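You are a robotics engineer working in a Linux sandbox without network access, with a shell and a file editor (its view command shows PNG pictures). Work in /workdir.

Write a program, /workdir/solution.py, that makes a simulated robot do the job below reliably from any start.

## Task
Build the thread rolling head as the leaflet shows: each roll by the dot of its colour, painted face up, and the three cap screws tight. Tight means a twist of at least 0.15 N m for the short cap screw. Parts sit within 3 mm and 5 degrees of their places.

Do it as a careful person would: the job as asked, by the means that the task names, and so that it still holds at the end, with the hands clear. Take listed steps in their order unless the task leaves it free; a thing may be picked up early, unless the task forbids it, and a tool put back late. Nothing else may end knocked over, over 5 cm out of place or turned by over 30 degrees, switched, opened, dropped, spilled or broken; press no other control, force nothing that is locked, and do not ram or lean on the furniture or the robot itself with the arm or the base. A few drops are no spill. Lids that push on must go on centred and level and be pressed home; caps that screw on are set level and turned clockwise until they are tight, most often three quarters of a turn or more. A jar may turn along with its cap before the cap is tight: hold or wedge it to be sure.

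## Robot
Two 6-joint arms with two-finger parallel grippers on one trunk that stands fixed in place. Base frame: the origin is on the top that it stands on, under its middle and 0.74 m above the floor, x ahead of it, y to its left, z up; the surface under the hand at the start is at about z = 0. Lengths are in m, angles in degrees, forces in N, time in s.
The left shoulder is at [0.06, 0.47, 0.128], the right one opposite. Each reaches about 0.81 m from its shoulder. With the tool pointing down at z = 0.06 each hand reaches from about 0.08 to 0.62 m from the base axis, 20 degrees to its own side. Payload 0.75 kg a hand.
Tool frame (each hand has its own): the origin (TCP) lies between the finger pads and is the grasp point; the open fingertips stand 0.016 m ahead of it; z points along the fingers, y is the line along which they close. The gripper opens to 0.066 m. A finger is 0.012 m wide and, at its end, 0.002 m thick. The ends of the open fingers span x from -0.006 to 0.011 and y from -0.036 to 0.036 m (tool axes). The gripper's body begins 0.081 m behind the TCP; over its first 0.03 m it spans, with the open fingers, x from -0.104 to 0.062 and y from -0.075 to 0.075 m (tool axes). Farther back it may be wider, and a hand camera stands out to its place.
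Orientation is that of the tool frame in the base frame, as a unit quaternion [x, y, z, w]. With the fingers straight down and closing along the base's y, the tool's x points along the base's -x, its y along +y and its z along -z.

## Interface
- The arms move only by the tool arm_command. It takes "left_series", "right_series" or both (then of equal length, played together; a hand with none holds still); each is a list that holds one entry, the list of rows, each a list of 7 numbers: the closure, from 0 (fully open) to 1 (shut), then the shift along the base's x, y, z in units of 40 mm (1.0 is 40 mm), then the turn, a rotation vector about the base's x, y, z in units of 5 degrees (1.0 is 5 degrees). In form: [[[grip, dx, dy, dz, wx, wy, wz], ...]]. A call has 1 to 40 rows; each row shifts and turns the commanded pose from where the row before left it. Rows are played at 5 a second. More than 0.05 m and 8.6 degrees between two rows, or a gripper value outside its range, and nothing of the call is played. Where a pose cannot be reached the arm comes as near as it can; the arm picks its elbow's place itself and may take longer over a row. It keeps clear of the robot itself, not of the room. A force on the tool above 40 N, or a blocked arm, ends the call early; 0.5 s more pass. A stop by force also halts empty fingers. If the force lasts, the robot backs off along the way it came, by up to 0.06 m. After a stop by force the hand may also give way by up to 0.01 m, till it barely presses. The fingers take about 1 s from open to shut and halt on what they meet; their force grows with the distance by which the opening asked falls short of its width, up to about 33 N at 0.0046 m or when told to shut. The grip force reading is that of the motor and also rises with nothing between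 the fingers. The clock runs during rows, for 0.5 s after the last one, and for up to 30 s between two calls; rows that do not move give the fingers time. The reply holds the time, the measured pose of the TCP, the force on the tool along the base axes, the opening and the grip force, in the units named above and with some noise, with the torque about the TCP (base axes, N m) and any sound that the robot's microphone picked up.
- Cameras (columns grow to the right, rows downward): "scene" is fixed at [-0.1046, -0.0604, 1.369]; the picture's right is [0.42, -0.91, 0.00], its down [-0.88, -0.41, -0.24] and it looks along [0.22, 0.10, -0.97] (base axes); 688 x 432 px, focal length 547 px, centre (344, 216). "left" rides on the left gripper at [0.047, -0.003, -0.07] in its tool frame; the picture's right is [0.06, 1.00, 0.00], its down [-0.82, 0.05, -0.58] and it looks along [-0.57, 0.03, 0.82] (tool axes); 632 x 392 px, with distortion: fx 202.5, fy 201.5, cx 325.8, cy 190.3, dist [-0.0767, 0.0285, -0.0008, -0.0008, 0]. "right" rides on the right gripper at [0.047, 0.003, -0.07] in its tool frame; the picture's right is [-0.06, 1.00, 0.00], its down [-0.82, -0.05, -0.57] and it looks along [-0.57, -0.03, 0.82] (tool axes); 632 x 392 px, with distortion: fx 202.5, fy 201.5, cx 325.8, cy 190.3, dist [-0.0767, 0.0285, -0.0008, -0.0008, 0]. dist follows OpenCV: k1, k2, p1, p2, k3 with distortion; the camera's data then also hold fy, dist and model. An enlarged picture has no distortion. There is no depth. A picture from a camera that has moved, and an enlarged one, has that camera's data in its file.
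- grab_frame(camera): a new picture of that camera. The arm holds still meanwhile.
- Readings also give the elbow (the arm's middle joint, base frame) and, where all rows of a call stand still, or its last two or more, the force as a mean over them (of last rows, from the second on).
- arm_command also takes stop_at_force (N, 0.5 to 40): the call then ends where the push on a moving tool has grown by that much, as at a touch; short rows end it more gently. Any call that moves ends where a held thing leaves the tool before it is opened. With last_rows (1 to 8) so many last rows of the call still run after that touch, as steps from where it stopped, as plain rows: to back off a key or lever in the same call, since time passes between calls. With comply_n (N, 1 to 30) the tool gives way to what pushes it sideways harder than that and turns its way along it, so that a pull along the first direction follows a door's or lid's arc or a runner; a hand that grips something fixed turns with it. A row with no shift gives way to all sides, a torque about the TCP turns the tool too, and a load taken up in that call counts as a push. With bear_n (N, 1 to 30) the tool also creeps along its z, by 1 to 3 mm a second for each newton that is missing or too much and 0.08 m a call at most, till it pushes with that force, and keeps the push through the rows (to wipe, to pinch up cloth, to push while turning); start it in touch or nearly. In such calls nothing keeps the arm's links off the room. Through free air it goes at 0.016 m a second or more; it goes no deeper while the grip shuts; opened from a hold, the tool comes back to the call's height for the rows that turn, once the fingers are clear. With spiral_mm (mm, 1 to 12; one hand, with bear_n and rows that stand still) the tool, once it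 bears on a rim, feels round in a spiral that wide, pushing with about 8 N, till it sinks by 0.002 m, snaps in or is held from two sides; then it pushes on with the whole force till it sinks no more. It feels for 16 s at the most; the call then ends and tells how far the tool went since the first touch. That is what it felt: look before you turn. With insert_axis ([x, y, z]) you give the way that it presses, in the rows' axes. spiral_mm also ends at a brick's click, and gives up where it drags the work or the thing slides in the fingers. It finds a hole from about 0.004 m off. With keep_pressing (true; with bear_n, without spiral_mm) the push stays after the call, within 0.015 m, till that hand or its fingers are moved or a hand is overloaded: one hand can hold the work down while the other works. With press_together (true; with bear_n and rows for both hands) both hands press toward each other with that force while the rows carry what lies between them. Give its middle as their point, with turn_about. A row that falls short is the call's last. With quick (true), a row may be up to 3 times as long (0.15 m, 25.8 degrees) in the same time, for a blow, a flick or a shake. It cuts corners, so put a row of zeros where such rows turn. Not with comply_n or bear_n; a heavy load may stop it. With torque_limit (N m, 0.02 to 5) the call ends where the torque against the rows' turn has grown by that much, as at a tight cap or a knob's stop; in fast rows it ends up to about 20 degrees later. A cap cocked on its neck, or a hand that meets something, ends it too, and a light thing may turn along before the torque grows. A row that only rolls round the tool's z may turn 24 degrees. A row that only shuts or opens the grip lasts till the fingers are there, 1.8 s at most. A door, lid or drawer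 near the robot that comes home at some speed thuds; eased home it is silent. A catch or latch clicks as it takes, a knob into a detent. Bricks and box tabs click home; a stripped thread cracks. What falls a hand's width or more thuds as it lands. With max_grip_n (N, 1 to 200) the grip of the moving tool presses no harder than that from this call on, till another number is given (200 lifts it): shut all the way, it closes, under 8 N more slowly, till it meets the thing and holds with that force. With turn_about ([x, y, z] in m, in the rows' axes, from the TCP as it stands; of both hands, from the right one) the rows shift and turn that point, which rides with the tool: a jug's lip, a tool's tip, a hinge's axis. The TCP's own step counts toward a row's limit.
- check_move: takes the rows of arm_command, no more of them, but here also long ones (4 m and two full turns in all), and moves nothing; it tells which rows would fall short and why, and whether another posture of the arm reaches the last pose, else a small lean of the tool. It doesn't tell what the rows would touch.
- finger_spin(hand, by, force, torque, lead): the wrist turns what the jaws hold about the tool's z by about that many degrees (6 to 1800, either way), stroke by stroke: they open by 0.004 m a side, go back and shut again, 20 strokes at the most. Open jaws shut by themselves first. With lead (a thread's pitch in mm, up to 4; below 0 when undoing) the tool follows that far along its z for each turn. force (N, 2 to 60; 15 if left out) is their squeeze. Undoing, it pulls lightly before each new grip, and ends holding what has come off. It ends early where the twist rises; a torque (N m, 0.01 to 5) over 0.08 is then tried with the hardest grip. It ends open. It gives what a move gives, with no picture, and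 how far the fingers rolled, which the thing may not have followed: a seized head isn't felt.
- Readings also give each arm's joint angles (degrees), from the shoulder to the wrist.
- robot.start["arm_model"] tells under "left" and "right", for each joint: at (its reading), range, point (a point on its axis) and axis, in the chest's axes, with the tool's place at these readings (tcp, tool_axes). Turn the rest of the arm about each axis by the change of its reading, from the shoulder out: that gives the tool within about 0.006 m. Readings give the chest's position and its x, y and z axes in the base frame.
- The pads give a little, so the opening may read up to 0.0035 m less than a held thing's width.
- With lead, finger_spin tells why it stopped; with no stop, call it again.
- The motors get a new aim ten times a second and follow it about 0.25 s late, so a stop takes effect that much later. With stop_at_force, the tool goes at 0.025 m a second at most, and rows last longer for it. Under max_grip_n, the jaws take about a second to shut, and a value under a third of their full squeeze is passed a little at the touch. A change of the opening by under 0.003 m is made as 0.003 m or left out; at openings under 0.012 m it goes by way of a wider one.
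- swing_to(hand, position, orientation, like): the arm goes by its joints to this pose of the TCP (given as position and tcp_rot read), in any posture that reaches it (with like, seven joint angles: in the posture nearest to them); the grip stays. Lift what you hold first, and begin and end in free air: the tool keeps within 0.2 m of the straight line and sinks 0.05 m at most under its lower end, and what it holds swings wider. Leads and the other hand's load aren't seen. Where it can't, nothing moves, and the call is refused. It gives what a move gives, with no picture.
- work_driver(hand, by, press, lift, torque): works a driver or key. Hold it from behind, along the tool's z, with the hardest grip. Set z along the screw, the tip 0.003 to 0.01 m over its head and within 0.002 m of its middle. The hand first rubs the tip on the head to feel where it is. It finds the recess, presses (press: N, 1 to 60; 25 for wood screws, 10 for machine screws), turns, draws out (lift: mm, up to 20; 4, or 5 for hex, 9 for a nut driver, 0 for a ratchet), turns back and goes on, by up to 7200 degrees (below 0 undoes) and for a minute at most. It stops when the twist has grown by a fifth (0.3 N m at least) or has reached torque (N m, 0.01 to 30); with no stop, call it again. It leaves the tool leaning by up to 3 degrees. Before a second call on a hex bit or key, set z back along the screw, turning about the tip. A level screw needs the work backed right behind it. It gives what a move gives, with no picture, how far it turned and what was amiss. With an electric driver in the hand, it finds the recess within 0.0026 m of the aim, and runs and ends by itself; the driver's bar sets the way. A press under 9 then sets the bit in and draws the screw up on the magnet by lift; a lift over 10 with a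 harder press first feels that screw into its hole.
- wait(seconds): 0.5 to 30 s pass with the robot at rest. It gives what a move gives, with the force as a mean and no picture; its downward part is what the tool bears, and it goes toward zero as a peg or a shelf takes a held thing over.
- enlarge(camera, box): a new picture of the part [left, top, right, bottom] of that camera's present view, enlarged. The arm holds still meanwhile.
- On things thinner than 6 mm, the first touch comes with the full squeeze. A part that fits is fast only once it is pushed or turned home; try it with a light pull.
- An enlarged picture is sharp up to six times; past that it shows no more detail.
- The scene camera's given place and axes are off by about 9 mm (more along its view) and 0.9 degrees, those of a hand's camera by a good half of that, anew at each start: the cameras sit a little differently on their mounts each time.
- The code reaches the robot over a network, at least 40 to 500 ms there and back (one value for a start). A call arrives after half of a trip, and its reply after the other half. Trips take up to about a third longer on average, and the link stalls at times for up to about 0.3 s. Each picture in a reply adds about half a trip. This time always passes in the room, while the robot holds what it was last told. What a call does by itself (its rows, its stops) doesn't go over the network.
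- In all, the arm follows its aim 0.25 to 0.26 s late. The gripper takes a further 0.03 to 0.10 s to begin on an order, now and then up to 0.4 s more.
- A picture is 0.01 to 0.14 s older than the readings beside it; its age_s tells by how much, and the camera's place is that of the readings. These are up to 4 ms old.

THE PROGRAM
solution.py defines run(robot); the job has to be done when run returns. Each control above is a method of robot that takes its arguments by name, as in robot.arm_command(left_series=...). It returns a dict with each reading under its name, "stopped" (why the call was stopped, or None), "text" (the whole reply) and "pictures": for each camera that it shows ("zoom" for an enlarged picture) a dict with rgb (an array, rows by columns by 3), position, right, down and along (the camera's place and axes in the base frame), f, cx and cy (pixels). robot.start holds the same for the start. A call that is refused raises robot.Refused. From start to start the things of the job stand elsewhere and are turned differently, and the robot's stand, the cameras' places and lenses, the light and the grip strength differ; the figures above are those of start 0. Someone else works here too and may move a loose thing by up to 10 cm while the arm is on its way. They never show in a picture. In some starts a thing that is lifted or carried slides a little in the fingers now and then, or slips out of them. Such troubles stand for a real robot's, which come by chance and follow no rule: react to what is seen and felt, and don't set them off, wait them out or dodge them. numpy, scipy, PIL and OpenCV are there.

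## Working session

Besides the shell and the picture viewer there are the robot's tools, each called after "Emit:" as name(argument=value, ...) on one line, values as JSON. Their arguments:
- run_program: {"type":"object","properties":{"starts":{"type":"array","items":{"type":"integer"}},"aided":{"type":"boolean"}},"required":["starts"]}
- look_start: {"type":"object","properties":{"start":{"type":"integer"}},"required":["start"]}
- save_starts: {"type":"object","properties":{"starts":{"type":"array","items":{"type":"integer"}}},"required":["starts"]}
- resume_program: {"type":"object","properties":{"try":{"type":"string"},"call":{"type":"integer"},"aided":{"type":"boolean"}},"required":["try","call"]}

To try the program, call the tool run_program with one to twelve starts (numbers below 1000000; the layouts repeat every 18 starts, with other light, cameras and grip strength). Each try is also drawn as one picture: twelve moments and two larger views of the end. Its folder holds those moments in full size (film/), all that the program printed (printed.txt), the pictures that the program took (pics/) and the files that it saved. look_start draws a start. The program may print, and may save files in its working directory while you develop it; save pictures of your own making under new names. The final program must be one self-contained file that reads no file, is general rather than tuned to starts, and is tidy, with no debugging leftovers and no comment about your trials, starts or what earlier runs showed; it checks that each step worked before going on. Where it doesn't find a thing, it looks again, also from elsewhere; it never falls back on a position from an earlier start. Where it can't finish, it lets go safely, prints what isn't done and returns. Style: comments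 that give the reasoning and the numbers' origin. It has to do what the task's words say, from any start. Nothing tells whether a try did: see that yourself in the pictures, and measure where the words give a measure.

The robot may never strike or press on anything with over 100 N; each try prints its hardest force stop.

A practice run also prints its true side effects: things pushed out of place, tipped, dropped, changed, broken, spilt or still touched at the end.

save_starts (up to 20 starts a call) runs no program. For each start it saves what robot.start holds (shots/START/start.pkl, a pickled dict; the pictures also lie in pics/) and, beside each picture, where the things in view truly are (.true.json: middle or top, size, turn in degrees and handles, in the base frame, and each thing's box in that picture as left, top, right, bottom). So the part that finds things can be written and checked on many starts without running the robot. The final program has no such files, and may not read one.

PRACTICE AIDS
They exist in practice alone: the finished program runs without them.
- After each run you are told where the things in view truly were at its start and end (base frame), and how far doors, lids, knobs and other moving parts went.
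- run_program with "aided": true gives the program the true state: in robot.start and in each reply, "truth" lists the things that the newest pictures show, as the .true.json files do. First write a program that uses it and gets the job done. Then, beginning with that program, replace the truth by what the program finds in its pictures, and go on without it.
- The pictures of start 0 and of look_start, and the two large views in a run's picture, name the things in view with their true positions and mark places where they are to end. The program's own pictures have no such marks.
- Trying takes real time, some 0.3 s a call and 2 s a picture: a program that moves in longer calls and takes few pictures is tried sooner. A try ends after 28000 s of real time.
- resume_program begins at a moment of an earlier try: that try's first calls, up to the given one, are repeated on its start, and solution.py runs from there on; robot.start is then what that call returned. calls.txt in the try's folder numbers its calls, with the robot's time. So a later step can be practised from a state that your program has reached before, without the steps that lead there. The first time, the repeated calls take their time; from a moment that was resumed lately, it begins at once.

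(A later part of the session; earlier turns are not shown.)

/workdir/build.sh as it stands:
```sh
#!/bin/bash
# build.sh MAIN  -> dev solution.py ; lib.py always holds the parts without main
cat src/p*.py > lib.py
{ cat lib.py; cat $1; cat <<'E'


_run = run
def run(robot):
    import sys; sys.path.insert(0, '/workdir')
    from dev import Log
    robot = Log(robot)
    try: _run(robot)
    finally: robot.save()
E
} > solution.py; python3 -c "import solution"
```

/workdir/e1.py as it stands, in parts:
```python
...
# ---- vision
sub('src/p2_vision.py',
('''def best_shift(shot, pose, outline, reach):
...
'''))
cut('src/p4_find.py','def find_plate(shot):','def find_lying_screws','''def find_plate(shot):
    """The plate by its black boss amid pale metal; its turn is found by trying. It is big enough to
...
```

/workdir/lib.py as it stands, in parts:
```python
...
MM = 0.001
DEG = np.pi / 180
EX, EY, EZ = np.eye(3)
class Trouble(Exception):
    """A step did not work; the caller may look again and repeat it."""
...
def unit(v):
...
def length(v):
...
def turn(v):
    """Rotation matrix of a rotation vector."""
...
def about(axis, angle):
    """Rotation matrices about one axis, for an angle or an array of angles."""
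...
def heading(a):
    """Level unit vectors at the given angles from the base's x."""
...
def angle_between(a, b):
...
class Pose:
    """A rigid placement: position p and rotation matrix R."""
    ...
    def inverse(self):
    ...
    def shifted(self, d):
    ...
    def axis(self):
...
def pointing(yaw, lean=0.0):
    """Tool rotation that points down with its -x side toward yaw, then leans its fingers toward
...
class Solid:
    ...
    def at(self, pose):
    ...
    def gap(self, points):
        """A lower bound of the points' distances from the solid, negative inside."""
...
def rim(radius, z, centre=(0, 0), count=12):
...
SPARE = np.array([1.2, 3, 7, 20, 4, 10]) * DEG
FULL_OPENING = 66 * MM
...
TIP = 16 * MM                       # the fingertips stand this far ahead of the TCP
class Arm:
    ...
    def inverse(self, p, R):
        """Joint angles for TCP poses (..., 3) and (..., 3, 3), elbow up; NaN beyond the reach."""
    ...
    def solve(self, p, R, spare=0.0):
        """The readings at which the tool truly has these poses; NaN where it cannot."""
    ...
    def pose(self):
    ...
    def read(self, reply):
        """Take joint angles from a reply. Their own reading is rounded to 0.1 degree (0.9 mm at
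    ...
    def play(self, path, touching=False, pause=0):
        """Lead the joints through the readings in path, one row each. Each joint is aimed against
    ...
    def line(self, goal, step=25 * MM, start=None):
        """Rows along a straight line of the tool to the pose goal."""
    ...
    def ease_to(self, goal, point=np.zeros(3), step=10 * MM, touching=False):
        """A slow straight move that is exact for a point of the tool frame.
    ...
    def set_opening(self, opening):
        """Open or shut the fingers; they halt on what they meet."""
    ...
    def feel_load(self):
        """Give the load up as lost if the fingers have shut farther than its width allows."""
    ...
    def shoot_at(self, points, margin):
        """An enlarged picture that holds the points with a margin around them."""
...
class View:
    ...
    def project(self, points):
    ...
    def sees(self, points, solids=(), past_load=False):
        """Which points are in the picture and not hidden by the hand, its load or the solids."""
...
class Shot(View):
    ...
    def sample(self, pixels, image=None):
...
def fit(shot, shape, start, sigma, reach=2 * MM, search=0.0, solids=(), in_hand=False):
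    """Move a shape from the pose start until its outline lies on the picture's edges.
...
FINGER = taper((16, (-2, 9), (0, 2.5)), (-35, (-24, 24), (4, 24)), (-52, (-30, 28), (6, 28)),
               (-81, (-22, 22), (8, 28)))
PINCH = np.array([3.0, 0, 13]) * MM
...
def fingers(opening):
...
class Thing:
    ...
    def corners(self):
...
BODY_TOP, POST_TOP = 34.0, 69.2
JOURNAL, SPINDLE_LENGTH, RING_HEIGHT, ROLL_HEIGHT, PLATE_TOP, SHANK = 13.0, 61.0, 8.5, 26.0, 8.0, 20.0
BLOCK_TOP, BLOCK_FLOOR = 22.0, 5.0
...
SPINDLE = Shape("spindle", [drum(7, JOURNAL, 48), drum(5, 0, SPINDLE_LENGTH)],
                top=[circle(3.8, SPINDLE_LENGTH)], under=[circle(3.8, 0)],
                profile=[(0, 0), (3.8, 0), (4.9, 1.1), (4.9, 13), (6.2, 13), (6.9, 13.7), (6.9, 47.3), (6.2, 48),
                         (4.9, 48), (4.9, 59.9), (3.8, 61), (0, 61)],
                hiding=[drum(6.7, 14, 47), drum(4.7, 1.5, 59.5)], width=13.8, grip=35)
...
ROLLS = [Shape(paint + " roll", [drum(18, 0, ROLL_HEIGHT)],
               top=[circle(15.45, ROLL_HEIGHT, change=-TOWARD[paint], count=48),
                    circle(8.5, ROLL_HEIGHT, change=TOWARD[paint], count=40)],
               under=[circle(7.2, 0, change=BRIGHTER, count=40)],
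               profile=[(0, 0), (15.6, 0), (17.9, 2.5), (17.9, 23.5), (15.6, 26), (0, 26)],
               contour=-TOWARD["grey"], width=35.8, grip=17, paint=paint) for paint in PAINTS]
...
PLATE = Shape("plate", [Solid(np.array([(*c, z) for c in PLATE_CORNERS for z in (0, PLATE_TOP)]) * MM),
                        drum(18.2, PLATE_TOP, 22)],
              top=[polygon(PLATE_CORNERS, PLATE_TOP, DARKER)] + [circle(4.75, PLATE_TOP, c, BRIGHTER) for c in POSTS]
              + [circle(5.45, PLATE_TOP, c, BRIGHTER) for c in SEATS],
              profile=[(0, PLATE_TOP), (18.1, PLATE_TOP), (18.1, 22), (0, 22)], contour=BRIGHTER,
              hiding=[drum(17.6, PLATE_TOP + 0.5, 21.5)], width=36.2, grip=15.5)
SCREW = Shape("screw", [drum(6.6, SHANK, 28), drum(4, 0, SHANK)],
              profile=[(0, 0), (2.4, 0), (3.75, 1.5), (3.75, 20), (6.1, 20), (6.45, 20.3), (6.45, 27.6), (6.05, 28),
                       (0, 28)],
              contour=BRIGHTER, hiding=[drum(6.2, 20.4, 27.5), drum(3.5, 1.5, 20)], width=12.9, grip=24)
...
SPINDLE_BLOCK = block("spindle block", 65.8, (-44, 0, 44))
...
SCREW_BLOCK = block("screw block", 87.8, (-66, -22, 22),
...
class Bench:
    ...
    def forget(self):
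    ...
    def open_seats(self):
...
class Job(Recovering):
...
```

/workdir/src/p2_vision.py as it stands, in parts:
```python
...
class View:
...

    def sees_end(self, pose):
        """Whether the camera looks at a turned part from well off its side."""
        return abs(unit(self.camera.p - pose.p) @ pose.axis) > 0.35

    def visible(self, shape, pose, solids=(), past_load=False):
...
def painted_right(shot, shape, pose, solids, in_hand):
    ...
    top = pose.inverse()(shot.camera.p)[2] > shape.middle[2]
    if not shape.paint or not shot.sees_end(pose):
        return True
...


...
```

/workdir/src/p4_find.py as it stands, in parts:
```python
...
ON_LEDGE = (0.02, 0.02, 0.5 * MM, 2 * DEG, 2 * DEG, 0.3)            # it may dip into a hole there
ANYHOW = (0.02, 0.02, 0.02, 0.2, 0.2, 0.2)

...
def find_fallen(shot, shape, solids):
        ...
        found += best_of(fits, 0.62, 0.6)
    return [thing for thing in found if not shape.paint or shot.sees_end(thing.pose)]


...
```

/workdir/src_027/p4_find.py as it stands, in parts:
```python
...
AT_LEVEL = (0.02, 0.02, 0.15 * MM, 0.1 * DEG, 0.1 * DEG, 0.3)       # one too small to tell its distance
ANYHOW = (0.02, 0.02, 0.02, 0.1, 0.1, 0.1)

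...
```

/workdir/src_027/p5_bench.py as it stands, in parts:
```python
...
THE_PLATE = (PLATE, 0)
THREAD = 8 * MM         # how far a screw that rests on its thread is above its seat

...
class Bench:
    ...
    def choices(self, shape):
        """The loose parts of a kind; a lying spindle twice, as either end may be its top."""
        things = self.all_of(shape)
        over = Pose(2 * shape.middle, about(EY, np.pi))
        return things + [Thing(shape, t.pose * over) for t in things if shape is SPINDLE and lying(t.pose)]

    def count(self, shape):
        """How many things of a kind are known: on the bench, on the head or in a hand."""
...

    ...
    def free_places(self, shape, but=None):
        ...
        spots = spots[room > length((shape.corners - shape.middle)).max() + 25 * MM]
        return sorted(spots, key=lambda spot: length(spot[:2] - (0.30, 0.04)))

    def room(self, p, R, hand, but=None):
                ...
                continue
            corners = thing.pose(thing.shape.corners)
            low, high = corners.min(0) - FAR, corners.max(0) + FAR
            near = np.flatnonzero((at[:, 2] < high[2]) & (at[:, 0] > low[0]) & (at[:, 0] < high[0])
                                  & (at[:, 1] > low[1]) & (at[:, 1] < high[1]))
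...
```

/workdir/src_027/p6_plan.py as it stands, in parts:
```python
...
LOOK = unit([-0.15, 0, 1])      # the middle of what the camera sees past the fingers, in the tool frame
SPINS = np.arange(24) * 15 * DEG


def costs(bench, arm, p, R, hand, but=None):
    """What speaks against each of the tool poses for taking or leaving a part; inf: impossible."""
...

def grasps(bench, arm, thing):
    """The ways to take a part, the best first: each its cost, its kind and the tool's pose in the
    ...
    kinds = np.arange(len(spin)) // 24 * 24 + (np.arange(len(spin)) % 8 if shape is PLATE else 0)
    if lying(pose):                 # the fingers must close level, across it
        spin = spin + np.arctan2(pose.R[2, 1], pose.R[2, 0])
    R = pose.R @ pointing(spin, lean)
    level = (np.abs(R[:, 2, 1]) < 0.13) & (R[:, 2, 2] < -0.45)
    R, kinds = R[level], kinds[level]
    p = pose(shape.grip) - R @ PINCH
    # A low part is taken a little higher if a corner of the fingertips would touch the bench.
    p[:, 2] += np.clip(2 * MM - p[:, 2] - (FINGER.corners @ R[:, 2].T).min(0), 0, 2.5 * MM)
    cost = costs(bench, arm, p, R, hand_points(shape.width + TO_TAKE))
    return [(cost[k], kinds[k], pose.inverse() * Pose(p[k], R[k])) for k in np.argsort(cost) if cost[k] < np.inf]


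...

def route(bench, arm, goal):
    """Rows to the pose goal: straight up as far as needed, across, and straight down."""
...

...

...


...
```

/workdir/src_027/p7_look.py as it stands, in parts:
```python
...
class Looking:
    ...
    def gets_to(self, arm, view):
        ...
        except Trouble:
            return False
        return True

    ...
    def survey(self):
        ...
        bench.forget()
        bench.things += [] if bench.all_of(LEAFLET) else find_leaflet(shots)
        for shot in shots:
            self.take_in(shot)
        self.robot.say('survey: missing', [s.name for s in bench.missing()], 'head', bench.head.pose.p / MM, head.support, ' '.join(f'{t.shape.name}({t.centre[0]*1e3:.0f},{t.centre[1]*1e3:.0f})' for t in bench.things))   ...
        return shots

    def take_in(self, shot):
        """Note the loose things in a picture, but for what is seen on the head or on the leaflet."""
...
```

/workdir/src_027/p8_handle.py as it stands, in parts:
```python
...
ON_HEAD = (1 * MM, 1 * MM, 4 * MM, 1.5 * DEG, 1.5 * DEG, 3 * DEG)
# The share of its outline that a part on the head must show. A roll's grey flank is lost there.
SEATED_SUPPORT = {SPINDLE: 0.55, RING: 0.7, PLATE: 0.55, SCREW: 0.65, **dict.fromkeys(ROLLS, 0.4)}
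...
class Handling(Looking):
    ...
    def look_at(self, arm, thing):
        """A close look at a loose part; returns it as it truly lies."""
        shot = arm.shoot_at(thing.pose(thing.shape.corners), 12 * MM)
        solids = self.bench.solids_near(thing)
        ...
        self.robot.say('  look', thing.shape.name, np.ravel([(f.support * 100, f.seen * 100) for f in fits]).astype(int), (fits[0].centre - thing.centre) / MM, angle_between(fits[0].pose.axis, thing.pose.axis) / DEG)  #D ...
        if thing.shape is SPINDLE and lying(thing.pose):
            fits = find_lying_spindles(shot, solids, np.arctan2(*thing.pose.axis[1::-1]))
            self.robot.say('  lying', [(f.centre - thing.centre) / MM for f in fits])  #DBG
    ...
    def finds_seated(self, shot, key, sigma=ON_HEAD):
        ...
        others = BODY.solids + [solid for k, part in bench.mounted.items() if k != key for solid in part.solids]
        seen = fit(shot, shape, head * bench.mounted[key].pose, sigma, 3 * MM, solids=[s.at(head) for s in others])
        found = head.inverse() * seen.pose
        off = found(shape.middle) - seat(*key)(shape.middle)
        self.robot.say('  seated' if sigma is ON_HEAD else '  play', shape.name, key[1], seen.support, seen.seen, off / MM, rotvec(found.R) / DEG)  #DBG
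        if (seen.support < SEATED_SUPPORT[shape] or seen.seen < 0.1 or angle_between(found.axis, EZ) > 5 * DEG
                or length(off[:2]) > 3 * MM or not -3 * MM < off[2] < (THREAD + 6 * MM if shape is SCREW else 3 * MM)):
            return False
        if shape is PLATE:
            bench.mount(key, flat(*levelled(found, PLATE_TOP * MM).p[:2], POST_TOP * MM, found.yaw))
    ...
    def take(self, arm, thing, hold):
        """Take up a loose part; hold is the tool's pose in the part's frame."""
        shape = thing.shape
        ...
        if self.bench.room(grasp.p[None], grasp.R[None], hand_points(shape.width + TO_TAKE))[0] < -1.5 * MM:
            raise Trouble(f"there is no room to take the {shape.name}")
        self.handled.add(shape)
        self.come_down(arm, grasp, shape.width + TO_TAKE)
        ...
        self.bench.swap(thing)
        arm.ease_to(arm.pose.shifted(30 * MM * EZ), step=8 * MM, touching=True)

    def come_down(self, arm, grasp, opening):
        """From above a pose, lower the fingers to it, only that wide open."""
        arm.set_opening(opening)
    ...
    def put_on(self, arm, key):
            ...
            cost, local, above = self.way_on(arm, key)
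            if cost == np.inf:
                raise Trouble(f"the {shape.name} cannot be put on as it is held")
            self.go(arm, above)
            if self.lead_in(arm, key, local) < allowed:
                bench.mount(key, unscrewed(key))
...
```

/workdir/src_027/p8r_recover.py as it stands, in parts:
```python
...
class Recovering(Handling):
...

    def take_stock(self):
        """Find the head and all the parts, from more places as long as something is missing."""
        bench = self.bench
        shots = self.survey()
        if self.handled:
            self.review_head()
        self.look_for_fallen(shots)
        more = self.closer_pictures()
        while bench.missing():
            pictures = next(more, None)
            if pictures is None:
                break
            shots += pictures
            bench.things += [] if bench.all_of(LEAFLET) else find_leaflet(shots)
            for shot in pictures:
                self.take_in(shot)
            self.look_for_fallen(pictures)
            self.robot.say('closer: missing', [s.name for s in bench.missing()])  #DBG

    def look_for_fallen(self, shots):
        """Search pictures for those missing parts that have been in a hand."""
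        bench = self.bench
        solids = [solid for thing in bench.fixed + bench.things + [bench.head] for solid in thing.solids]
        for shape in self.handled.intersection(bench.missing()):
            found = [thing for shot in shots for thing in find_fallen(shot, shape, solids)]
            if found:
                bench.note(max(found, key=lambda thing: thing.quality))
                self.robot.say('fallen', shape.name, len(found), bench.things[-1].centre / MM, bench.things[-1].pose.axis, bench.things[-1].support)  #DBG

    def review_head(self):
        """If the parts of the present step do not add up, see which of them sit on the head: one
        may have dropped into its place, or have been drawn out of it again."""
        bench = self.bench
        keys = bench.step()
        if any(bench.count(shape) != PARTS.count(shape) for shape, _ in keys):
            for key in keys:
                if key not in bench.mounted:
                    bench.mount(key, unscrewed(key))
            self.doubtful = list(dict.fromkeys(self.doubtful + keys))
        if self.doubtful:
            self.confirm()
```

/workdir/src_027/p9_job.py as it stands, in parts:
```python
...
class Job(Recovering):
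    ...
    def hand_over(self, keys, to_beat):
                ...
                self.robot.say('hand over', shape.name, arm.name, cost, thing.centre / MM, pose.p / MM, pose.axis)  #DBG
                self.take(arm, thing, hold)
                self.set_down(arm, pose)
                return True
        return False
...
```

```bash
cd /workdir; cat > e2.py <<'E'
from sub import *
sub('src/p4_find.py',('ANYHOW = (0.02, 0.02, 0.02, 0.2, 0.2, 0.2)','ANYHOW = (0.02, 0.02, 0.02, 0.1, 0.1, 0.1)'))
sub('src/p5_bench.py',
('''        """The loose parts of a kind; a lying spindle twice, as either end may be its top."""
        things = self.all_of(shape)
''','''        """The loose parts of a kind; a lying spindle twice, as either end may be its top. One that
        has dropped onto the head is in the way of the others, and so the only choice."""
        things = self.all_of(shape)
        things = [t for t in things if length((t.centre - self.head.centre)[:2]) < 57 * MM] or things
'''),
('''    def count(self, shape):''','''    def blocks(self):
        return self.all_of(SPINDLE_BLOCK) + self.all_of(SCREW_BLOCK)

    def solids(self, but=None):
        return [solid for thing in self.fixed + self.things + [self.head] if thing is not but for solid in thing.solids]

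    def ledges(self):
        """Grids of points on the raised faces on which a dropped part may come to rest."""
        x, y = np.mgrid[-87:88:3, -57:58:3].reshape(2, -1) * MM
        top = POST_TOP + PLATE_TOP if THE_PLATE in self.mounted else BODY_TOP
        for thing, z in [(self.head, top)] + [(block, BLOCK_TOP) for block in self.blocks()]:
            points = thing.pose(np.c_[x, y, np.full(len(x), z * MM)])
            under, over = (np.min([solid.gap(points + up * EZ) for solid in thing.solids], 0) for up in (-MM, 4 * MM))
            yield points[(under < 0) & (over > 3 * MM)]

    def count(self, shape):'''),
('''            corners = thing.pose(thing.shape.corners)
            low, high = corners.min(0) - FAR, corners.max(0) + FAR
''','''            low, high = thing.corners.min(0) - FAR, thing.corners.max(0) + FAR
'''))
sub('src/p6_plan.py',
('''    if lying(pose):                 # the fingers must close level, across it
        spin = spin + np.arctan2(pose.R[2, 1], pose.R[2, 0])
    R = pose.R @ pointing(spin, lean)
    level = (np.abs(R[:, 2, 1]) < 0.13) & (R[:, 2, 2] < -0.45)
    R, kinds = R[level], kinds[level]
    p = pose(shape.grip) - R @ PINCH
    # A low part is taken a little higher if a corner of the fingertips would touch the bench.
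    p[:, 2] += np.clip(2 * MM - p[:, 2] - (FINGER.corners @ R[:, 2].T).min(0), 0, 2.5 * MM)
    cost = costs(bench, arm, p, R, hand_points(shape.width + TO_TAKE))
''','''    if lying(pose):
        spin = spin + np.arctan2(pose.R[2, 1], pose.R[2, 0])
    R = pose.R @ pointing(spin, lean)
    # The fingers close level, or at a pinch one step of 15 degrees off that.
    fine = (np.abs(R[:, 2, 1]) < 0.27) & (R[:, 2, 2] < -0.45)
    R, kinds = R[fine], kinds[fine]
    p = pose(shape.grip) - R @ PINCH
    # A low part is taken a little higher if a corner of the fingertips would touch its ground.
    p[:, 2] += np.clip(thing.corners[:, 2].min() + 2 * MM - lowest(p, R, shape.width + TO_TAKE), 0, 2.5 * MM)
    cost = costs(bench, arm, p, R, hand_points(shape.width + TO_TAKE)) + 8 * (np.abs(R[:, 2, 1]) > 0.13)
'''),
('''def grasps(bench, arm, thing):''','''def lowest(p, R, opening):
    """The height of the fingers' lowest corner, for tool poses (n, 3) and (n, 3, 3)."""
    return p[:, 2] + (np.vstack([finger.corners for finger in fingers(opening)]) @ R[:, 2].T).min(0)


def grasps(bench, arm, thing):'''),
('''def route(bench, arm, goal):''','''def pushes(bench, arm, thing):
    """Ways to push a loose part toward more room and the middle of the bench: each its cost, the
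    tool's pose just behind the part, and the shift."""
    others, floor = bench.solids(thing), thing.corners[:, 2].min()
    others = [solid for solid in others if solid.corners[:, 2].max() > floor + 5 * MM]
    skin, hand = thing.pose(thing.shape.skin), [x[::2] for x in hand_points(FORK)]
    yaw, way, tilt = (x.ravel() for x in np.meshgrid(SPINS[::2], SPINS[::3], np.array([0, 15, 30]) * DEG))
    R = (turn(heading(way) * tilt[:, None]) @ pointing(yaw))[(tilt > 0) | (way == 0)]

    def room(shift):
        return min(solid.gap(skin + shift).min() for solid in others)

    for ahead in heading(SPINS):
        if min(room(share * PUSH * ahead) for share in (0.25, 0.5, 1)) < np.clip(room(0) - MM, -2 * MM, 3 * MM):
            continue
        along, aside = ((skin - thing.centre) @ v for v in (ahead, np.cross(EZ, ahead)))
        p = thing.centre + (along[np.abs(aside) < 10 * MM].min() - 9 * MM) * ahead - R @ (PINCH[0], 0, TIP)
        p[:, 2] += floor + 2.5 * MM - lowest(p, R, FORK)
        cost = costs(bench, arm, p, R, hand)
        for share in (0.5, 1):
            fine = cost < np.inf
            cost[fine] += costs(bench, arm, p[fine] + share * PUSH * ahead, R[fine], hand, thing)
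        cost = (cost / 10 + np.abs(R[:, :, 1] @ ahead) - min(room(PUSH * ahead), 40 * MM) / (10 * MM)
                + length((thing.centre + PUSH * ahead)[:2] - MIDDLE) / (40 * MM))
        yield cost.min(), Pose(p[np.argmin(cost)], R[np.argmin(cost)]), PUSH * ahead


def route(bench, arm, goal):'''),
('''SPINS = np.arange(24) * 15 * DEG
''','''SPINS = np.arange(24) * 15 * DEG
FORK = 5 * MM                   # fingers this far apart push a round part without its slipping aside
PUSH = 45 * MM
'''))
sub('src/p5_bench.py',("length(spot[:2] - (0.30, 0.04))","length(spot[:2] - MIDDLE)"),
("THREAD = 8 * MM ","MIDDLE = (0.30, 0.04)   # of the bench, where both arms reach well\nTHREAD = 8 * MM "))
cut('src/p7_look.py','        bench.things += [] if bench.all_of(LEAFLET)',"        self.robot.say('survey: missing'",'''        self.take_in(shots)
''')
cut('src/p7_look.py','    def take_in(self, shot):',None,'''    def take_in(self, shots):
        """Note the things in some pictures. What is seen on the head, a block or the leaflet does
        not lie on the bench, so these come first."""
        bench = self.bench
        bench.things += [] if bench.all_of(LEAFLET) else find_leaflet(shots)

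        def note(find, screens):
            for shot in shots:
                for thing in find(shot):
                    if shot.sees(thing.centre[None], [solid for screen in screens for solid in screen.solids])[0]:
                        bench.note(thing)

        screens = bench.all_of(LEAFLET)[:1] + [bench.head]
        note(find_blocks, screens)
        note(find_loose, screens + bench.blocks())
        note(lambda shot: [thing for block in bench.blocks() for thing in find_standing(shot, block)], [])
''')
cut('src/p8r_recover.py','    def take_stock(self):','    def review_head','''    def take_stock(self):
        """Find the head and all the parts, from more places as long as something is missing."""
        bench = self.bench
        shots = self.survey()
        if self.handled:
            self.review_head()
        self.look_for_fallen(shots)
        for ledge in bench.ledges():
            if self.fallen():
                self.look_on(ledge)
        more = self.closer_pictures()
        while bench.missing() and (pictures := next(more, None)) is not None:
            shots += pictures
            self.take_in(pictures if bench.all_of(LEAFLET) else shots)
            self.look_for_fallen(pictures)
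            self.robot.say('closer: missing', [s.name for s in bench.missing()])  #DBG

    def fallen(self):
        """The kinds of parts of which one is missing that may have slipped out of a hand."""
        return [shape for shape in self.bench.missing() if shape in self.handled]

    def look_for_fallen(self, shots):
        """Search pictures for dropped parts on the bench."""
        bench = self.bench
        for shape in self.fallen():
            found = [thing for shot in shots for thing in find_fallen(shot, shape, bench.solids())]
            if found:
                bench.note(max(found, key=lambda thing: thing.quality))
                self.robot.say('fallen', shape.name, len(found), bench.things[-1].centre / MM, bench.things[-1].pose.axis, bench.things[-1].support)  #DBG

    def look_on(self, ledge):
        """Look closely round a block or the head for dropped parts, and on top of it. There are
        many edges there, so two pictures have to agree."""
        bench, found = self.bench, []
        self.robot.tag = 'ledge'  #DBG
        for shot in self.close_ups(ledge.mean(0), 90 * MM, count=4):
            self.take_in([shot])
            self.look_for_fallen([shot])
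            for thing in [thing for shape in self.fallen() for thing in find_perched(shot, shape, ledge, bench.solids())]:
                if any(length(thing.centre - t.centre) < 3 * MM and thing.pose.axis @ t.pose.axis > 0.9 for t in found):
                    bench.note(thing)
                    self.robot.say('perched', thing.shape.name, thing.centre / MM, thing.pose.axis)  #DBG
                found.append(thing)
            if not self.fallen():
                return

    def push_free(self, shape):
        """Push a part that the fingers cannot take where it lies; returns whether there was a way."""
        options = [(cost, arm, thing, start, shift) for arm in self.arms for thing in self.bench.all_of(shape)
                   for cost, start, shift in pushes(self.bench, arm, thing) if cost < np.inf]
        if not options:
            return False
        _, arm, thing, start, shift = min(options, key=lambda option: option[0])
        self.robot.tag = 'push'; self.robot.say('push', shape.name, arm.name, _, thing.centre / MM, shift / MM, start.axis)  #DBG
        self.go(arm, start.shifted(RISE * EZ))
        start = start.shifted((self.look_at(arm, thing).centre - thing.centre) * (1, 1, 0))
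        self.handled.add(shape)
        self.come_down(arm, start, FORK)
        arm.ease_to(start.shifted(shift), PINCH, 4 * MM, touching=True)
        arm.ease_to(start.shifted(0.9 * shift + 30 * MM * EZ), PINCH, touching=True)
        return True

''')
sub('src/p8_handle.py',
('''        shot = arm.shoot_at(thing.pose(thing.shape.corners), 12 * MM)''','''        shot = arm.shoot_at(thing.corners, 12 * MM)'''),
('''        if thing.shape is SPINDLE and lying(thing.pose):
''','''        if thing.shape is SPINDLE and thing.centre[2] < 10 * MM:
'''),
('''        """Take up a loose part; hold is the tool's pose in the part's frame."""''',
'''        """Take up a loose part; hold is the tool's pose in the part's frame. Returns False if a
        close look shows that there is no room for that."""'''),
('''            raise Trouble(f"there is no room to take the {shape.name}")
''','''            return False
'''),
('''step=8 * MM, touching=True)

    def come_down''','''step=8 * MM, touching=True)
        return True

    def come_down'''),
('''        seen = fit(shot, shape, head * bench.mounted[key].pose, sigma, 3 * MM, solids=[s.at(head) for s in others])
''','''        # A screw may stand cocked till its thread has caught; the fingers right it as they turn it.
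        loose = shape is SCREW and bench.height(key) > THREAD / 2
        seen = fit(shot, shape, head * bench.mounted[key].pose, COCKED if loose else sigma, 3 * MM,
                   solids=[solid.at(head) for solid in others])
'''),
('''        if (seen.support < SEATED_SUPPORT[shape] or seen.seen < 0.1 or angle_between(found.axis, EZ) > 5 * DEG
                or length(off[:2]) > 3 * MM or not -3 * MM < off[2] < (THREAD + 6 * MM if shape is SCREW else 3 * MM)):
''','''        if (seen.support < SEATED_SUPPORT[shape] or seen.seen < 0.1
                or angle_between(found.axis, EZ) > (25 if loose else 5) * DEG or length(off[:2]) > (4 if loose else 3) * MM
                or not -3 * MM < off[2] < (THREAD + 6 * MM if shape is SCREW else 3 * MM)):
'''),
('''# The share of its outline that''','''COCKED = (1 * MM, 1 * MM, 4 * MM, 8 * DEG, 8 * DEG, 3 * DEG)
# The share of its outline that'''))
sub('src/p9_job.py',
('''                self.take(arm, thing, hold)
                self.set_down(arm, pose)
''','''                if self.take(arm, thing, hold):
                    self.set_down(arm, pose)
'''),
('''        if cost == np.inf:
            raise Trouble(f"no way was found to bring the {thing.shape.name} to the head")
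''','''        if cost == np.inf:
            pushed = self.push_free(thing.shape)
            raise Trouble(f"the {thing.shape.name} " + ("had to be pushed free" if pushed else "cannot be brought to the head"))
'''))
E
python3 e2.py; ./build.sh m_job.py; cat off2.py; ls runs/024_start36/*.pkl runs/024_start39/*.pkl runs/024_start43/*.pkl | tr '\n' ' ' | sed 's/runs.024_//g'
```

```text
"""offline: planning calls on checkpoints"""
from lib import *; import lib, dev, pickle, time
def ck(run,n):
    lg,_=pickle.load(open(run+'/log.pkl','rb'))
    J=dev.load_job(dev.Fake(lg),vars(lib),f'{run}/ck_{n}.pkl')
    for k,v in dict(doubtful=[],begun=True,origin=None,tight=set()).items(): J.__dict__.setdefault(k,v)
    return J
if __name__=='__main__':
    for n in (53,138,245,265,307):
        J=ck('runs/017_start6',n); keys=J.bench.open_seats(); t=time.time()
        cost,arm,thing,hold=J.choose(keys); print(keys[0][0].name,cost,arm.name,time.time()-t)
        if cost>25:
            J.take=lambda *a:None; J.set_down=lambda *a:None; print(J.hand_over(keys,cost),time.time()-t); continue
        arm.held=Thing(thing.shape,hold.inverse()); arm.opening=thing.shape.width; c,l,ab=J.way_on(arm,keys[0]); v=vantage(J.bench,arm,ab); print(c,(v.p-ab.p)/MM,time.time()-t)
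        J.set_down=lambda a,p:print('aside',p.p,p.axis); J.put_aside(arm); print(time.time()-t)
        J.gets_to=lambda a,p:print(a.name,(p*a.mount).p-J.bench.head.pose.p); arm.held=None; list(J.close_ups(J.bench.head.pose(.05*EZ),.06)); print(time.time()-t)
start36/ck_106.pkl start36/ck_117.pkl start36/ck_153.pkl start36/ck_190.pkl start36/ck_227.pkl start36/ck_264.pkl start36/ck_301.pkl start36/ck_337.pkl start36/ck_374.pkl start36/ck_411.pkl start36/ck_59.pkl start36/ck_84.pkl start36/log.pkl start39/ck_118.pkl start39/ck_128.pkl start39/ck_165.pkl start39/ck_202.pkl start39/ck_239.pkl start39/ck_276.pkl start39/ck_313.pkl start39/ck_350.pkl start39/ck_387.pkl start39/ck_424.pkl start39/ck_59.pkl start39/ck_73.pkl start39/ck_95.pkl start39/log.pkl start43/ck_107.pkl start43/ck_131.pkl start43/ck_153.pkl start43/ck_167.pkl start43/ck_190.pkl start43/ck_200.pkl start43/ck_230.pkl start43/ck_254.pkl start43/ck_277.pkl start43/ck_286.pkl start43/ck_317.pkl start43/ck_344.pkl start43/ck_370.pkl start43/ck_393.pkl start43/ck_408.pkl start43/ck_419.pkl start43/ck_450.pkl start43/ck_475.pkl start43/ck_485.pkl start43/ck_515.pkl start43/ck_538.pkl start43/ck_553.pkl start43/ck_564.pkl start43/ck_59.pkl start43/ck_594.pkl start43/ck_609.pkl start43/ck_634.pkl start43/ck_650.pkl start43/ck_674.pkl start43/ck_70.pkl start43/ck_704.pkl start43/ck_734.pkl start43/ck_764.pkl start43/ck_794.pkl start43/ck_824.pkl start43/ck_854.pkl start43/ck_884.pkl start43/ck_914.pkl start43/log.pkl 
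```

```bash
cd /workdir; cat > t4.py <<'E'
from off2 import *
for run,n in (('36',190),('39',202),('43',704)):
    J=ck('runs/024_start'+run,n); b=J.bench; keys=b.open_seats(); t=time.time()
    for a in J.arms: a.held=None
    sh=keys[0][0]
    J.take=lambda *a:True; J.set_down=lambda *a:None
    cost,arm,thing,hold=J.choose(keys); print(run,sh.name,'choose',cost,arm.name,thing.centre/MM,thing.pose.axis.round(2),'head',b.head.pose.p/MM,round(time.time()-t,1))
    print(' grasps',[(a.name,[round(g[0],1) for g in grasps(b,a,thing)[:3]]) for a in J.arms])
    print(' ho',J.hand_over(keys,cost),round(time.time()-t,1))
    for a in J.arms:
        for th in b.all_of(sh):
            o=sorted([x for x in pushes(b,a,th) if x[0]<np.inf],key=lambda x:x[0])
            print('  ',a.name,(th.centre/MM).round(),len(o),[(round(c,1),(s/MM).round()[:2],p.axis.round(1)) for c,p,s in o[:2]],round(time.time()-t,1))
E
python3 t4.py
```

```text
36 spindle choose inf left [358.07046258  10.97076429   7.        ] [0.86 0.52 0.  ] head [3.10312448e+02 5.94031164e+01 6.23800953e-02] 0.4
 grasps [('left', []), ('right', [])]
 ho False 0.9
   left [358.  11.   7.] 0 [] 2.1
   right [358.  11.   7.] 2 [(np.float64(2.3), array([-32., -32.]), array([ 0. ,  0.5, -0.9])), (np.float64(3.5), array([39., 22.]), array([ 0. ,  0.5, -0.9]))] 2.8
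39 spindle choose inf left [210.63984001 100.44664463   7.        ] [0.98 0.19 0.  ] head [1.86991265e+02 1.66314290e+02 8.04157567e-02] 0.2
 grasps [('left', []), ('right', [])]
 ho False 0.5
   left [211. 100.   7.] 2 [(np.float64(2.3), array([43., 12.]), array([ 0. ,  0.3, -1. ])), (np.float64(3.5), array([-43., -12.]), array([-0.4,  0.4, -0.9]))] 1.6
   right [211. 100.   7.] 2 [(np.float64(2.5), array([43., 12.]), array([-0.4,  0.4, -0.9])), (np.float64(4.3), array([-43., -12.]), array([-0.4,  0.4, -0.9]))] 1.8
43 screw choose inf left [ 70.37240561 217.58394334   6.13406648] [0.98 0.1  0.16] head [139.92814516 272.09802687   0.30823205] 0.2
 grasps [('left', []), ('right', [])]
 ho False 0.5
   left [ 70. 218.   6.] 0 [] 1.9
   right [ 70. 218.   6.] 0 [] 1.9
```

```bash
cd /workdir; cat > m_drop.py <<'E'


MOST_TROUBLES = 4
class Dropper(Job):
    def __init__(self, robot):
        super().__init__(robot)
        self.rng = r = np.random.default_rng(int(abs(sum(robot.start['left_joint angles']) + sum(robot.start['right_joint angles'])) * 10) + SEED)
        self.todo = [list(x) for x in PLANS][r.integers(len(PLANS))]
        self.last = self.todo[-1]
        robot.say('plan', self.todo)

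    def undone(self):
        u = super().undone()
        return u if self.todo or any(self.last in x and 'not on' in x for x in u) else []

    def deliver(self, arm, keys):
        shape, r, b = arm.held.shape, self.rng, self.bench
        kind = shape.name.split()[-1]
        if kind not in self.todo or self.__dict__.get('wait') == len(b.mounted) and kind != 'plate':
            return super().deliver(arm, keys)
        self.todo.remove(kind); self.wait = len(b.mounted)
        for _ in range(200):
            where = r.choice(['block', 'rim', 'head'], p=[.4, .25, .35])
            if where == 'block':
                k = b.blocks()[r.integers(len(b.blocks()))]; c = k.pose((r.uniform(-.06, .04), r.uniform(-.02, .02) * (2 if shape is PLATE else 1), 0))
            else:
                c = b.head.pose(heading(r.uniform(0, 7)) * (r.uniform(.06, .08) if where == 'rim' else r.uniform(.02, .052)))
            pose = arm.pose; R = about(EZ, r.uniform(-.6, .6)) @ pose.R
            p = c - R @ arm.held.centre; p[2] = 0
            hand = hand_points(arm.opening, arm.held); zs = np.arange(.02, .2, .005)
            ok = b.room(p + np.outer(zs, EZ), np.array([R] * len(zs)), hand) > .014
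            if not ok.any(): continue
            goal = Pose(p + (zs[np.argmax(ok)] + r.uniform(0, .025)) * EZ, R)
            if not np.isnan(arm.solve(goal.p, goal.R, SPARE)[0]) and not np.isnan(arm.solve(goal.p + .06 * EZ, goal.R, SPARE)[0]): break
        self.go(arm, goal); arm.play([], pause=3)
        arm.closure = 1 - (shape.width + .008) / FULL_OPENING
        arm.play(arm.line(goal.shifted(heading(r.uniform(0, 7)) * .012), .003), pause=2)
        arm.set_opening(0)
        self.robot.say('DROP', shape.name, where, arm.pose(PINCH) / MM, [(t['centre'], t['tilt']) for t in self.robot.truth or [] if kind in t['name'] and 'block' not in t['name'] and 'body' not in t['name'] and length(np.array(t['centre'][:2]) - arm.pose.p[:2]) < .09])
        arm.feel_load()
        raise Trouble('dropped')


SEED = 0
PLANS = [['spindle'] * 3 + ['ring'] * 3, ['spindle'] * 3 + ['ring'] * 3, ['roll'] * 2 + ['plate'] * 2, ['plate'] + ['screw'] * 3, ['screw'] * 3]
def run(robot):
    Dropper(robot).build()
E
./build.sh m_drop.py
cat > t5.py <<'E'
# paint shares in all roll pictures of some runs
from viz import *
import sys,lib
for run in sys.argv[1:]:
    lg,notes,A,S=shots(run,lambda p:p['tag'] and 'roll' in p['tag'])
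    H={i:k['held'] for i,a,k in notes if a[0]=='fits'}
    out=[]
    for s in S:
        h=H.get(s.p['i'])
        if h and 'roll' in h[0]:
            sh=[r for r in ROLLS if r.name==h[0]][0]; pose=s.tool*Pose(*h[1][1:]); s.opening=.034
            if length(s.project(pose(sh.middle))-s.size/2)<150 and s.f>400: out.append('%s%d'%(sh.name[0],np.nan_to_num(s.share(sh.paint,pose(rim(sh.width/3,sh.height)),(),True),nan=-1)*100))
    print(run[-2:],' '.join(out))
E
python3 t5.py runs/027_start6[0-9] runs/026_start4[4-9]
```

```text
60 r100 r100 b100 y100
61 r16 b100 y100 y100
62 r58 b100 b100 y100
63 r100 r100 b100 y100 y100
64 r100 r100 b100 y0 y50
65 r100 b100 y100 y100
66 r100 b100 b100 y100
67 r100 b100 y100 y100
68 r100 r100 b100 y100 y100
69 r100 b100 b100 b100 y100 y100
44 r100 b100 b100 y100 y100
45 r100 r100 b100 y100 y100
46 r100 r100 b100 y100
47 r100 b100 y100 y100
48 r100 b100 b100 y100
49 r100 b100 y100
```

```bash
cd /workdir; cat > t5.py <<'E'
from viz import *
import sys,lib
ims=[]
for run in sys.argv[1:]:
    lg,notes,A,S=shots(run,lambda p:p['tag'] and 'roll' in p['tag'])
    H={i:k['held'] for i,a,k in notes if a[0]=='fits'}
    for s in S:
        h=H.get(s.p['i'])
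        if h and 'roll' in h[0]:
            sh=[r for r in ROLLS if r.name==h[0]][0]; pose=s.tool*Pose(*h[1][1:]); s.opening=.034
            pts=pose(rim(sh.width/3,sh.height)); v=s.share(sh.paint,pts,(),True)
            if length(s.project(pose(sh.middle))-s.size/2)<150 and s.f>400 and v<.9:
                print(run,s.p['i'],v,s.sample(s.project(pts)[None])[0].round(2)[::3].tolist(),s.arm.cast); s.fits=[(s.project(pts),np.ones(12))]; ims.append(draw(s))
sheet(ims,'v/a.png',4,.45)
E
python3 t5.py runs/027_start6[124]
```

```text
runs/027_start61 212 0.16666666666666666 [[-0.09000000357627869, 0.7200000286102295, -0.07000000029802322], [-0.10999999940395355, -0.019999999552965164, -0.07999999821186066], [-0.5899999737739563, -0.4699999988079071, 0.2199999988079071], [-0.7799999713897705, -0.7699999809265137, 0.23000000417232513]] [4.54659271 0.01903148 0.05924615]
runs/027_start62 224 0.5833333333333334 [[-0.3100000023841858, 0.7599999904632568, -0.10000000149011612], [-0.30000001192092896, 0.7799999713897705, -0.10000000149011612], [-0.3799999952316284, -0.07000000029802322, -0.07999999821186066], [0.25999999046325684, 0.27000001072883606, -0.07999999821186066]] [ 4.67339516 -0.02960525  0.11227883]
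runs/027_start64 347 0.0 [[-0.23999999463558197, -0.10000000149011612, -0.10000000149011612], [-0.4099999964237213, -0.07999999821186066, -0.09000000357627869], [-0.7900000214576721, -0.09000000357627869, -0.10000000149011612], [-0.4300000071525574, -0.41999998688697815, -0.20999999344348907]] [4.64375353 0.02732457 0.06228489]
runs/027_start64 402 0.5 [[0.28999999165534973, -0.05000000074505806, -0.11999999731779099], [0.20999999344348907, 0.10000000149011612, -0.9200000166893005], [0.029999999329447746, -0.05999999865889549, -0.10000000149011612], [0.20999999344348907, 0.10000000149011612, -0.9700000286102295]] [4.6787982  0.03436081 0.04816461]
```

View /workdir/v/a.png

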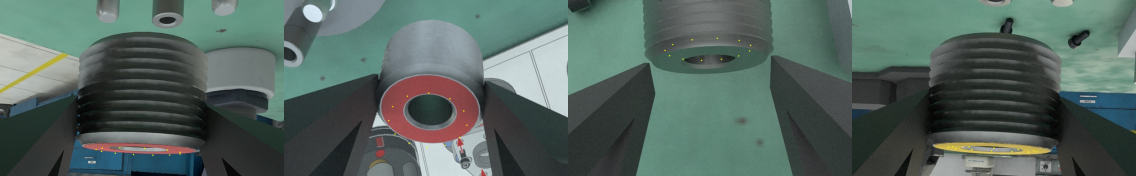

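```bash
cd /workdir; cat > e3.py <<'E'
from sub import *
sub('src/p2_vision.py',
('''    def sees_end(self, pose):
        """Whether the camera looks at a turned part from well off its side."""
        return abs(unit(self.camera.p - pose.p) @ pose.axis) > 0.35
''','''    def sees_end(self, shape, pose):
        """Whether the camera has a fair view of one end face of a turned part."""
        eye = pose.inverse()(self.camera.p) - shape.middle
        return abs(eye[2]) - shape.middle[2] > 0.3 * length(eye)
'''),('not shot.sees_end(pose)','not shot.sees_end(shape, pose)'))
s=open('src/p4_find.py').read().replace('shot.sees_end(thing.pose)','shot.sees_end(shape, thing.pose)'); open('src/p4_find.py','w').write(s)
E
python3 e3.py; ./build.sh m_drop.py
cat > t6.py <<'E'
# offline: take_in on logged sweeps, and perched search on logged head pictures
from viz import *; from off2 import ck
run='runs/024_start38'; J=ck(run,485); J.bench.forget(); t=time.time()
lg,notes,A,S=shots(run,lambda p:443<p['i']<474)
J.take_in(S); print([(t.shape.name,(t.centre/MM).round(),t.pose.axis.round(2)) for t in J.bench.things],time.time()-t)
for run,n,a,b,sh in (('runs/024_start37',224,92,222,SPINDLE),('runs/024_start40',713,557,640,SCREW)):
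    J=ck(run,n); L=list(J.bench.ledges()); print([len(l) for l in L],list(k[0].name for k in J.bench.mounted))
    lg,notes,A,S=shots(run,lambda p:a<p['i']<b and p['f']>450)
    J.bench.forget()
    for s in S:
        if s.sees(L[0]).mean()>.8:
            t=time.time(); print(s.p['i'],end=' '); find_perched(s,sh,L[0],J.bench.solids()); print('    ',round(time.time()-t,1))
E
python3 t6.py
```

```text
[('leaflet', array([484., -15., 130.]), array([0., 0., 1.])), ('leaflet', array([484., -10., 130.]), array([0., 0., 1.])), ('screw block', array([371., -40.,  63.]), array([-0.,  0.,  1.])), ('spindle block', array([311., 189.,  12.]), array([-0., -0.,  1.])), ('plate', array([379., 174.,  22.]), array([ 0.26, -0.03,  0.96])), ('screw', array([ 172., -132.,    6.]), array([-0.19, -0.97,  0.16])), ('screw', array([ 278., -103.,    6.]), array([0.04, 0.99, 0.16])), ('screw', array([ 317., -152.,    6.]), array([0.45, 0.88, 0.16]))] 9.152513027191162
[926, 645, 840] ['spindle', 'spindle']
123   perched? spindle 0.618013486056891 0.8888888888888888 [232.  207.7  64.6] [0. 0. 1.]
     1.5
126   perched? spindle 0.7636265475560816 0.8074074074074075 [199.1 233.   64.9] [-0. -0.  1.]
     1.4
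128   perched? spindle 0.3837173150163184 0.8431372549019608 [194.8 236.3  64.5] [-0.   0.1  1. ]
     1.0
[473, 645, 840] ['spindle', 'spindle', 'spindle', 'ring', 'ring', 'ring', 'red roll', 'blue roll', 'yellow roll', 'plate']
588   perched? screw 0.8333333333333334 0.972972972972973 [213.2  82.2  83.8] [0.9 0.3 0.3]
     1.2
591   perched? screw 0.7894736842105263 0.5135135135135135 [213.3  81.   83.3] [1.  0.2 0.2]
     1.0
593   perched? screw 0.6542993127492687 0.7580645161290323 [214.   82.7  82.7] [0.9 0.4 0.1]
     0.9
```

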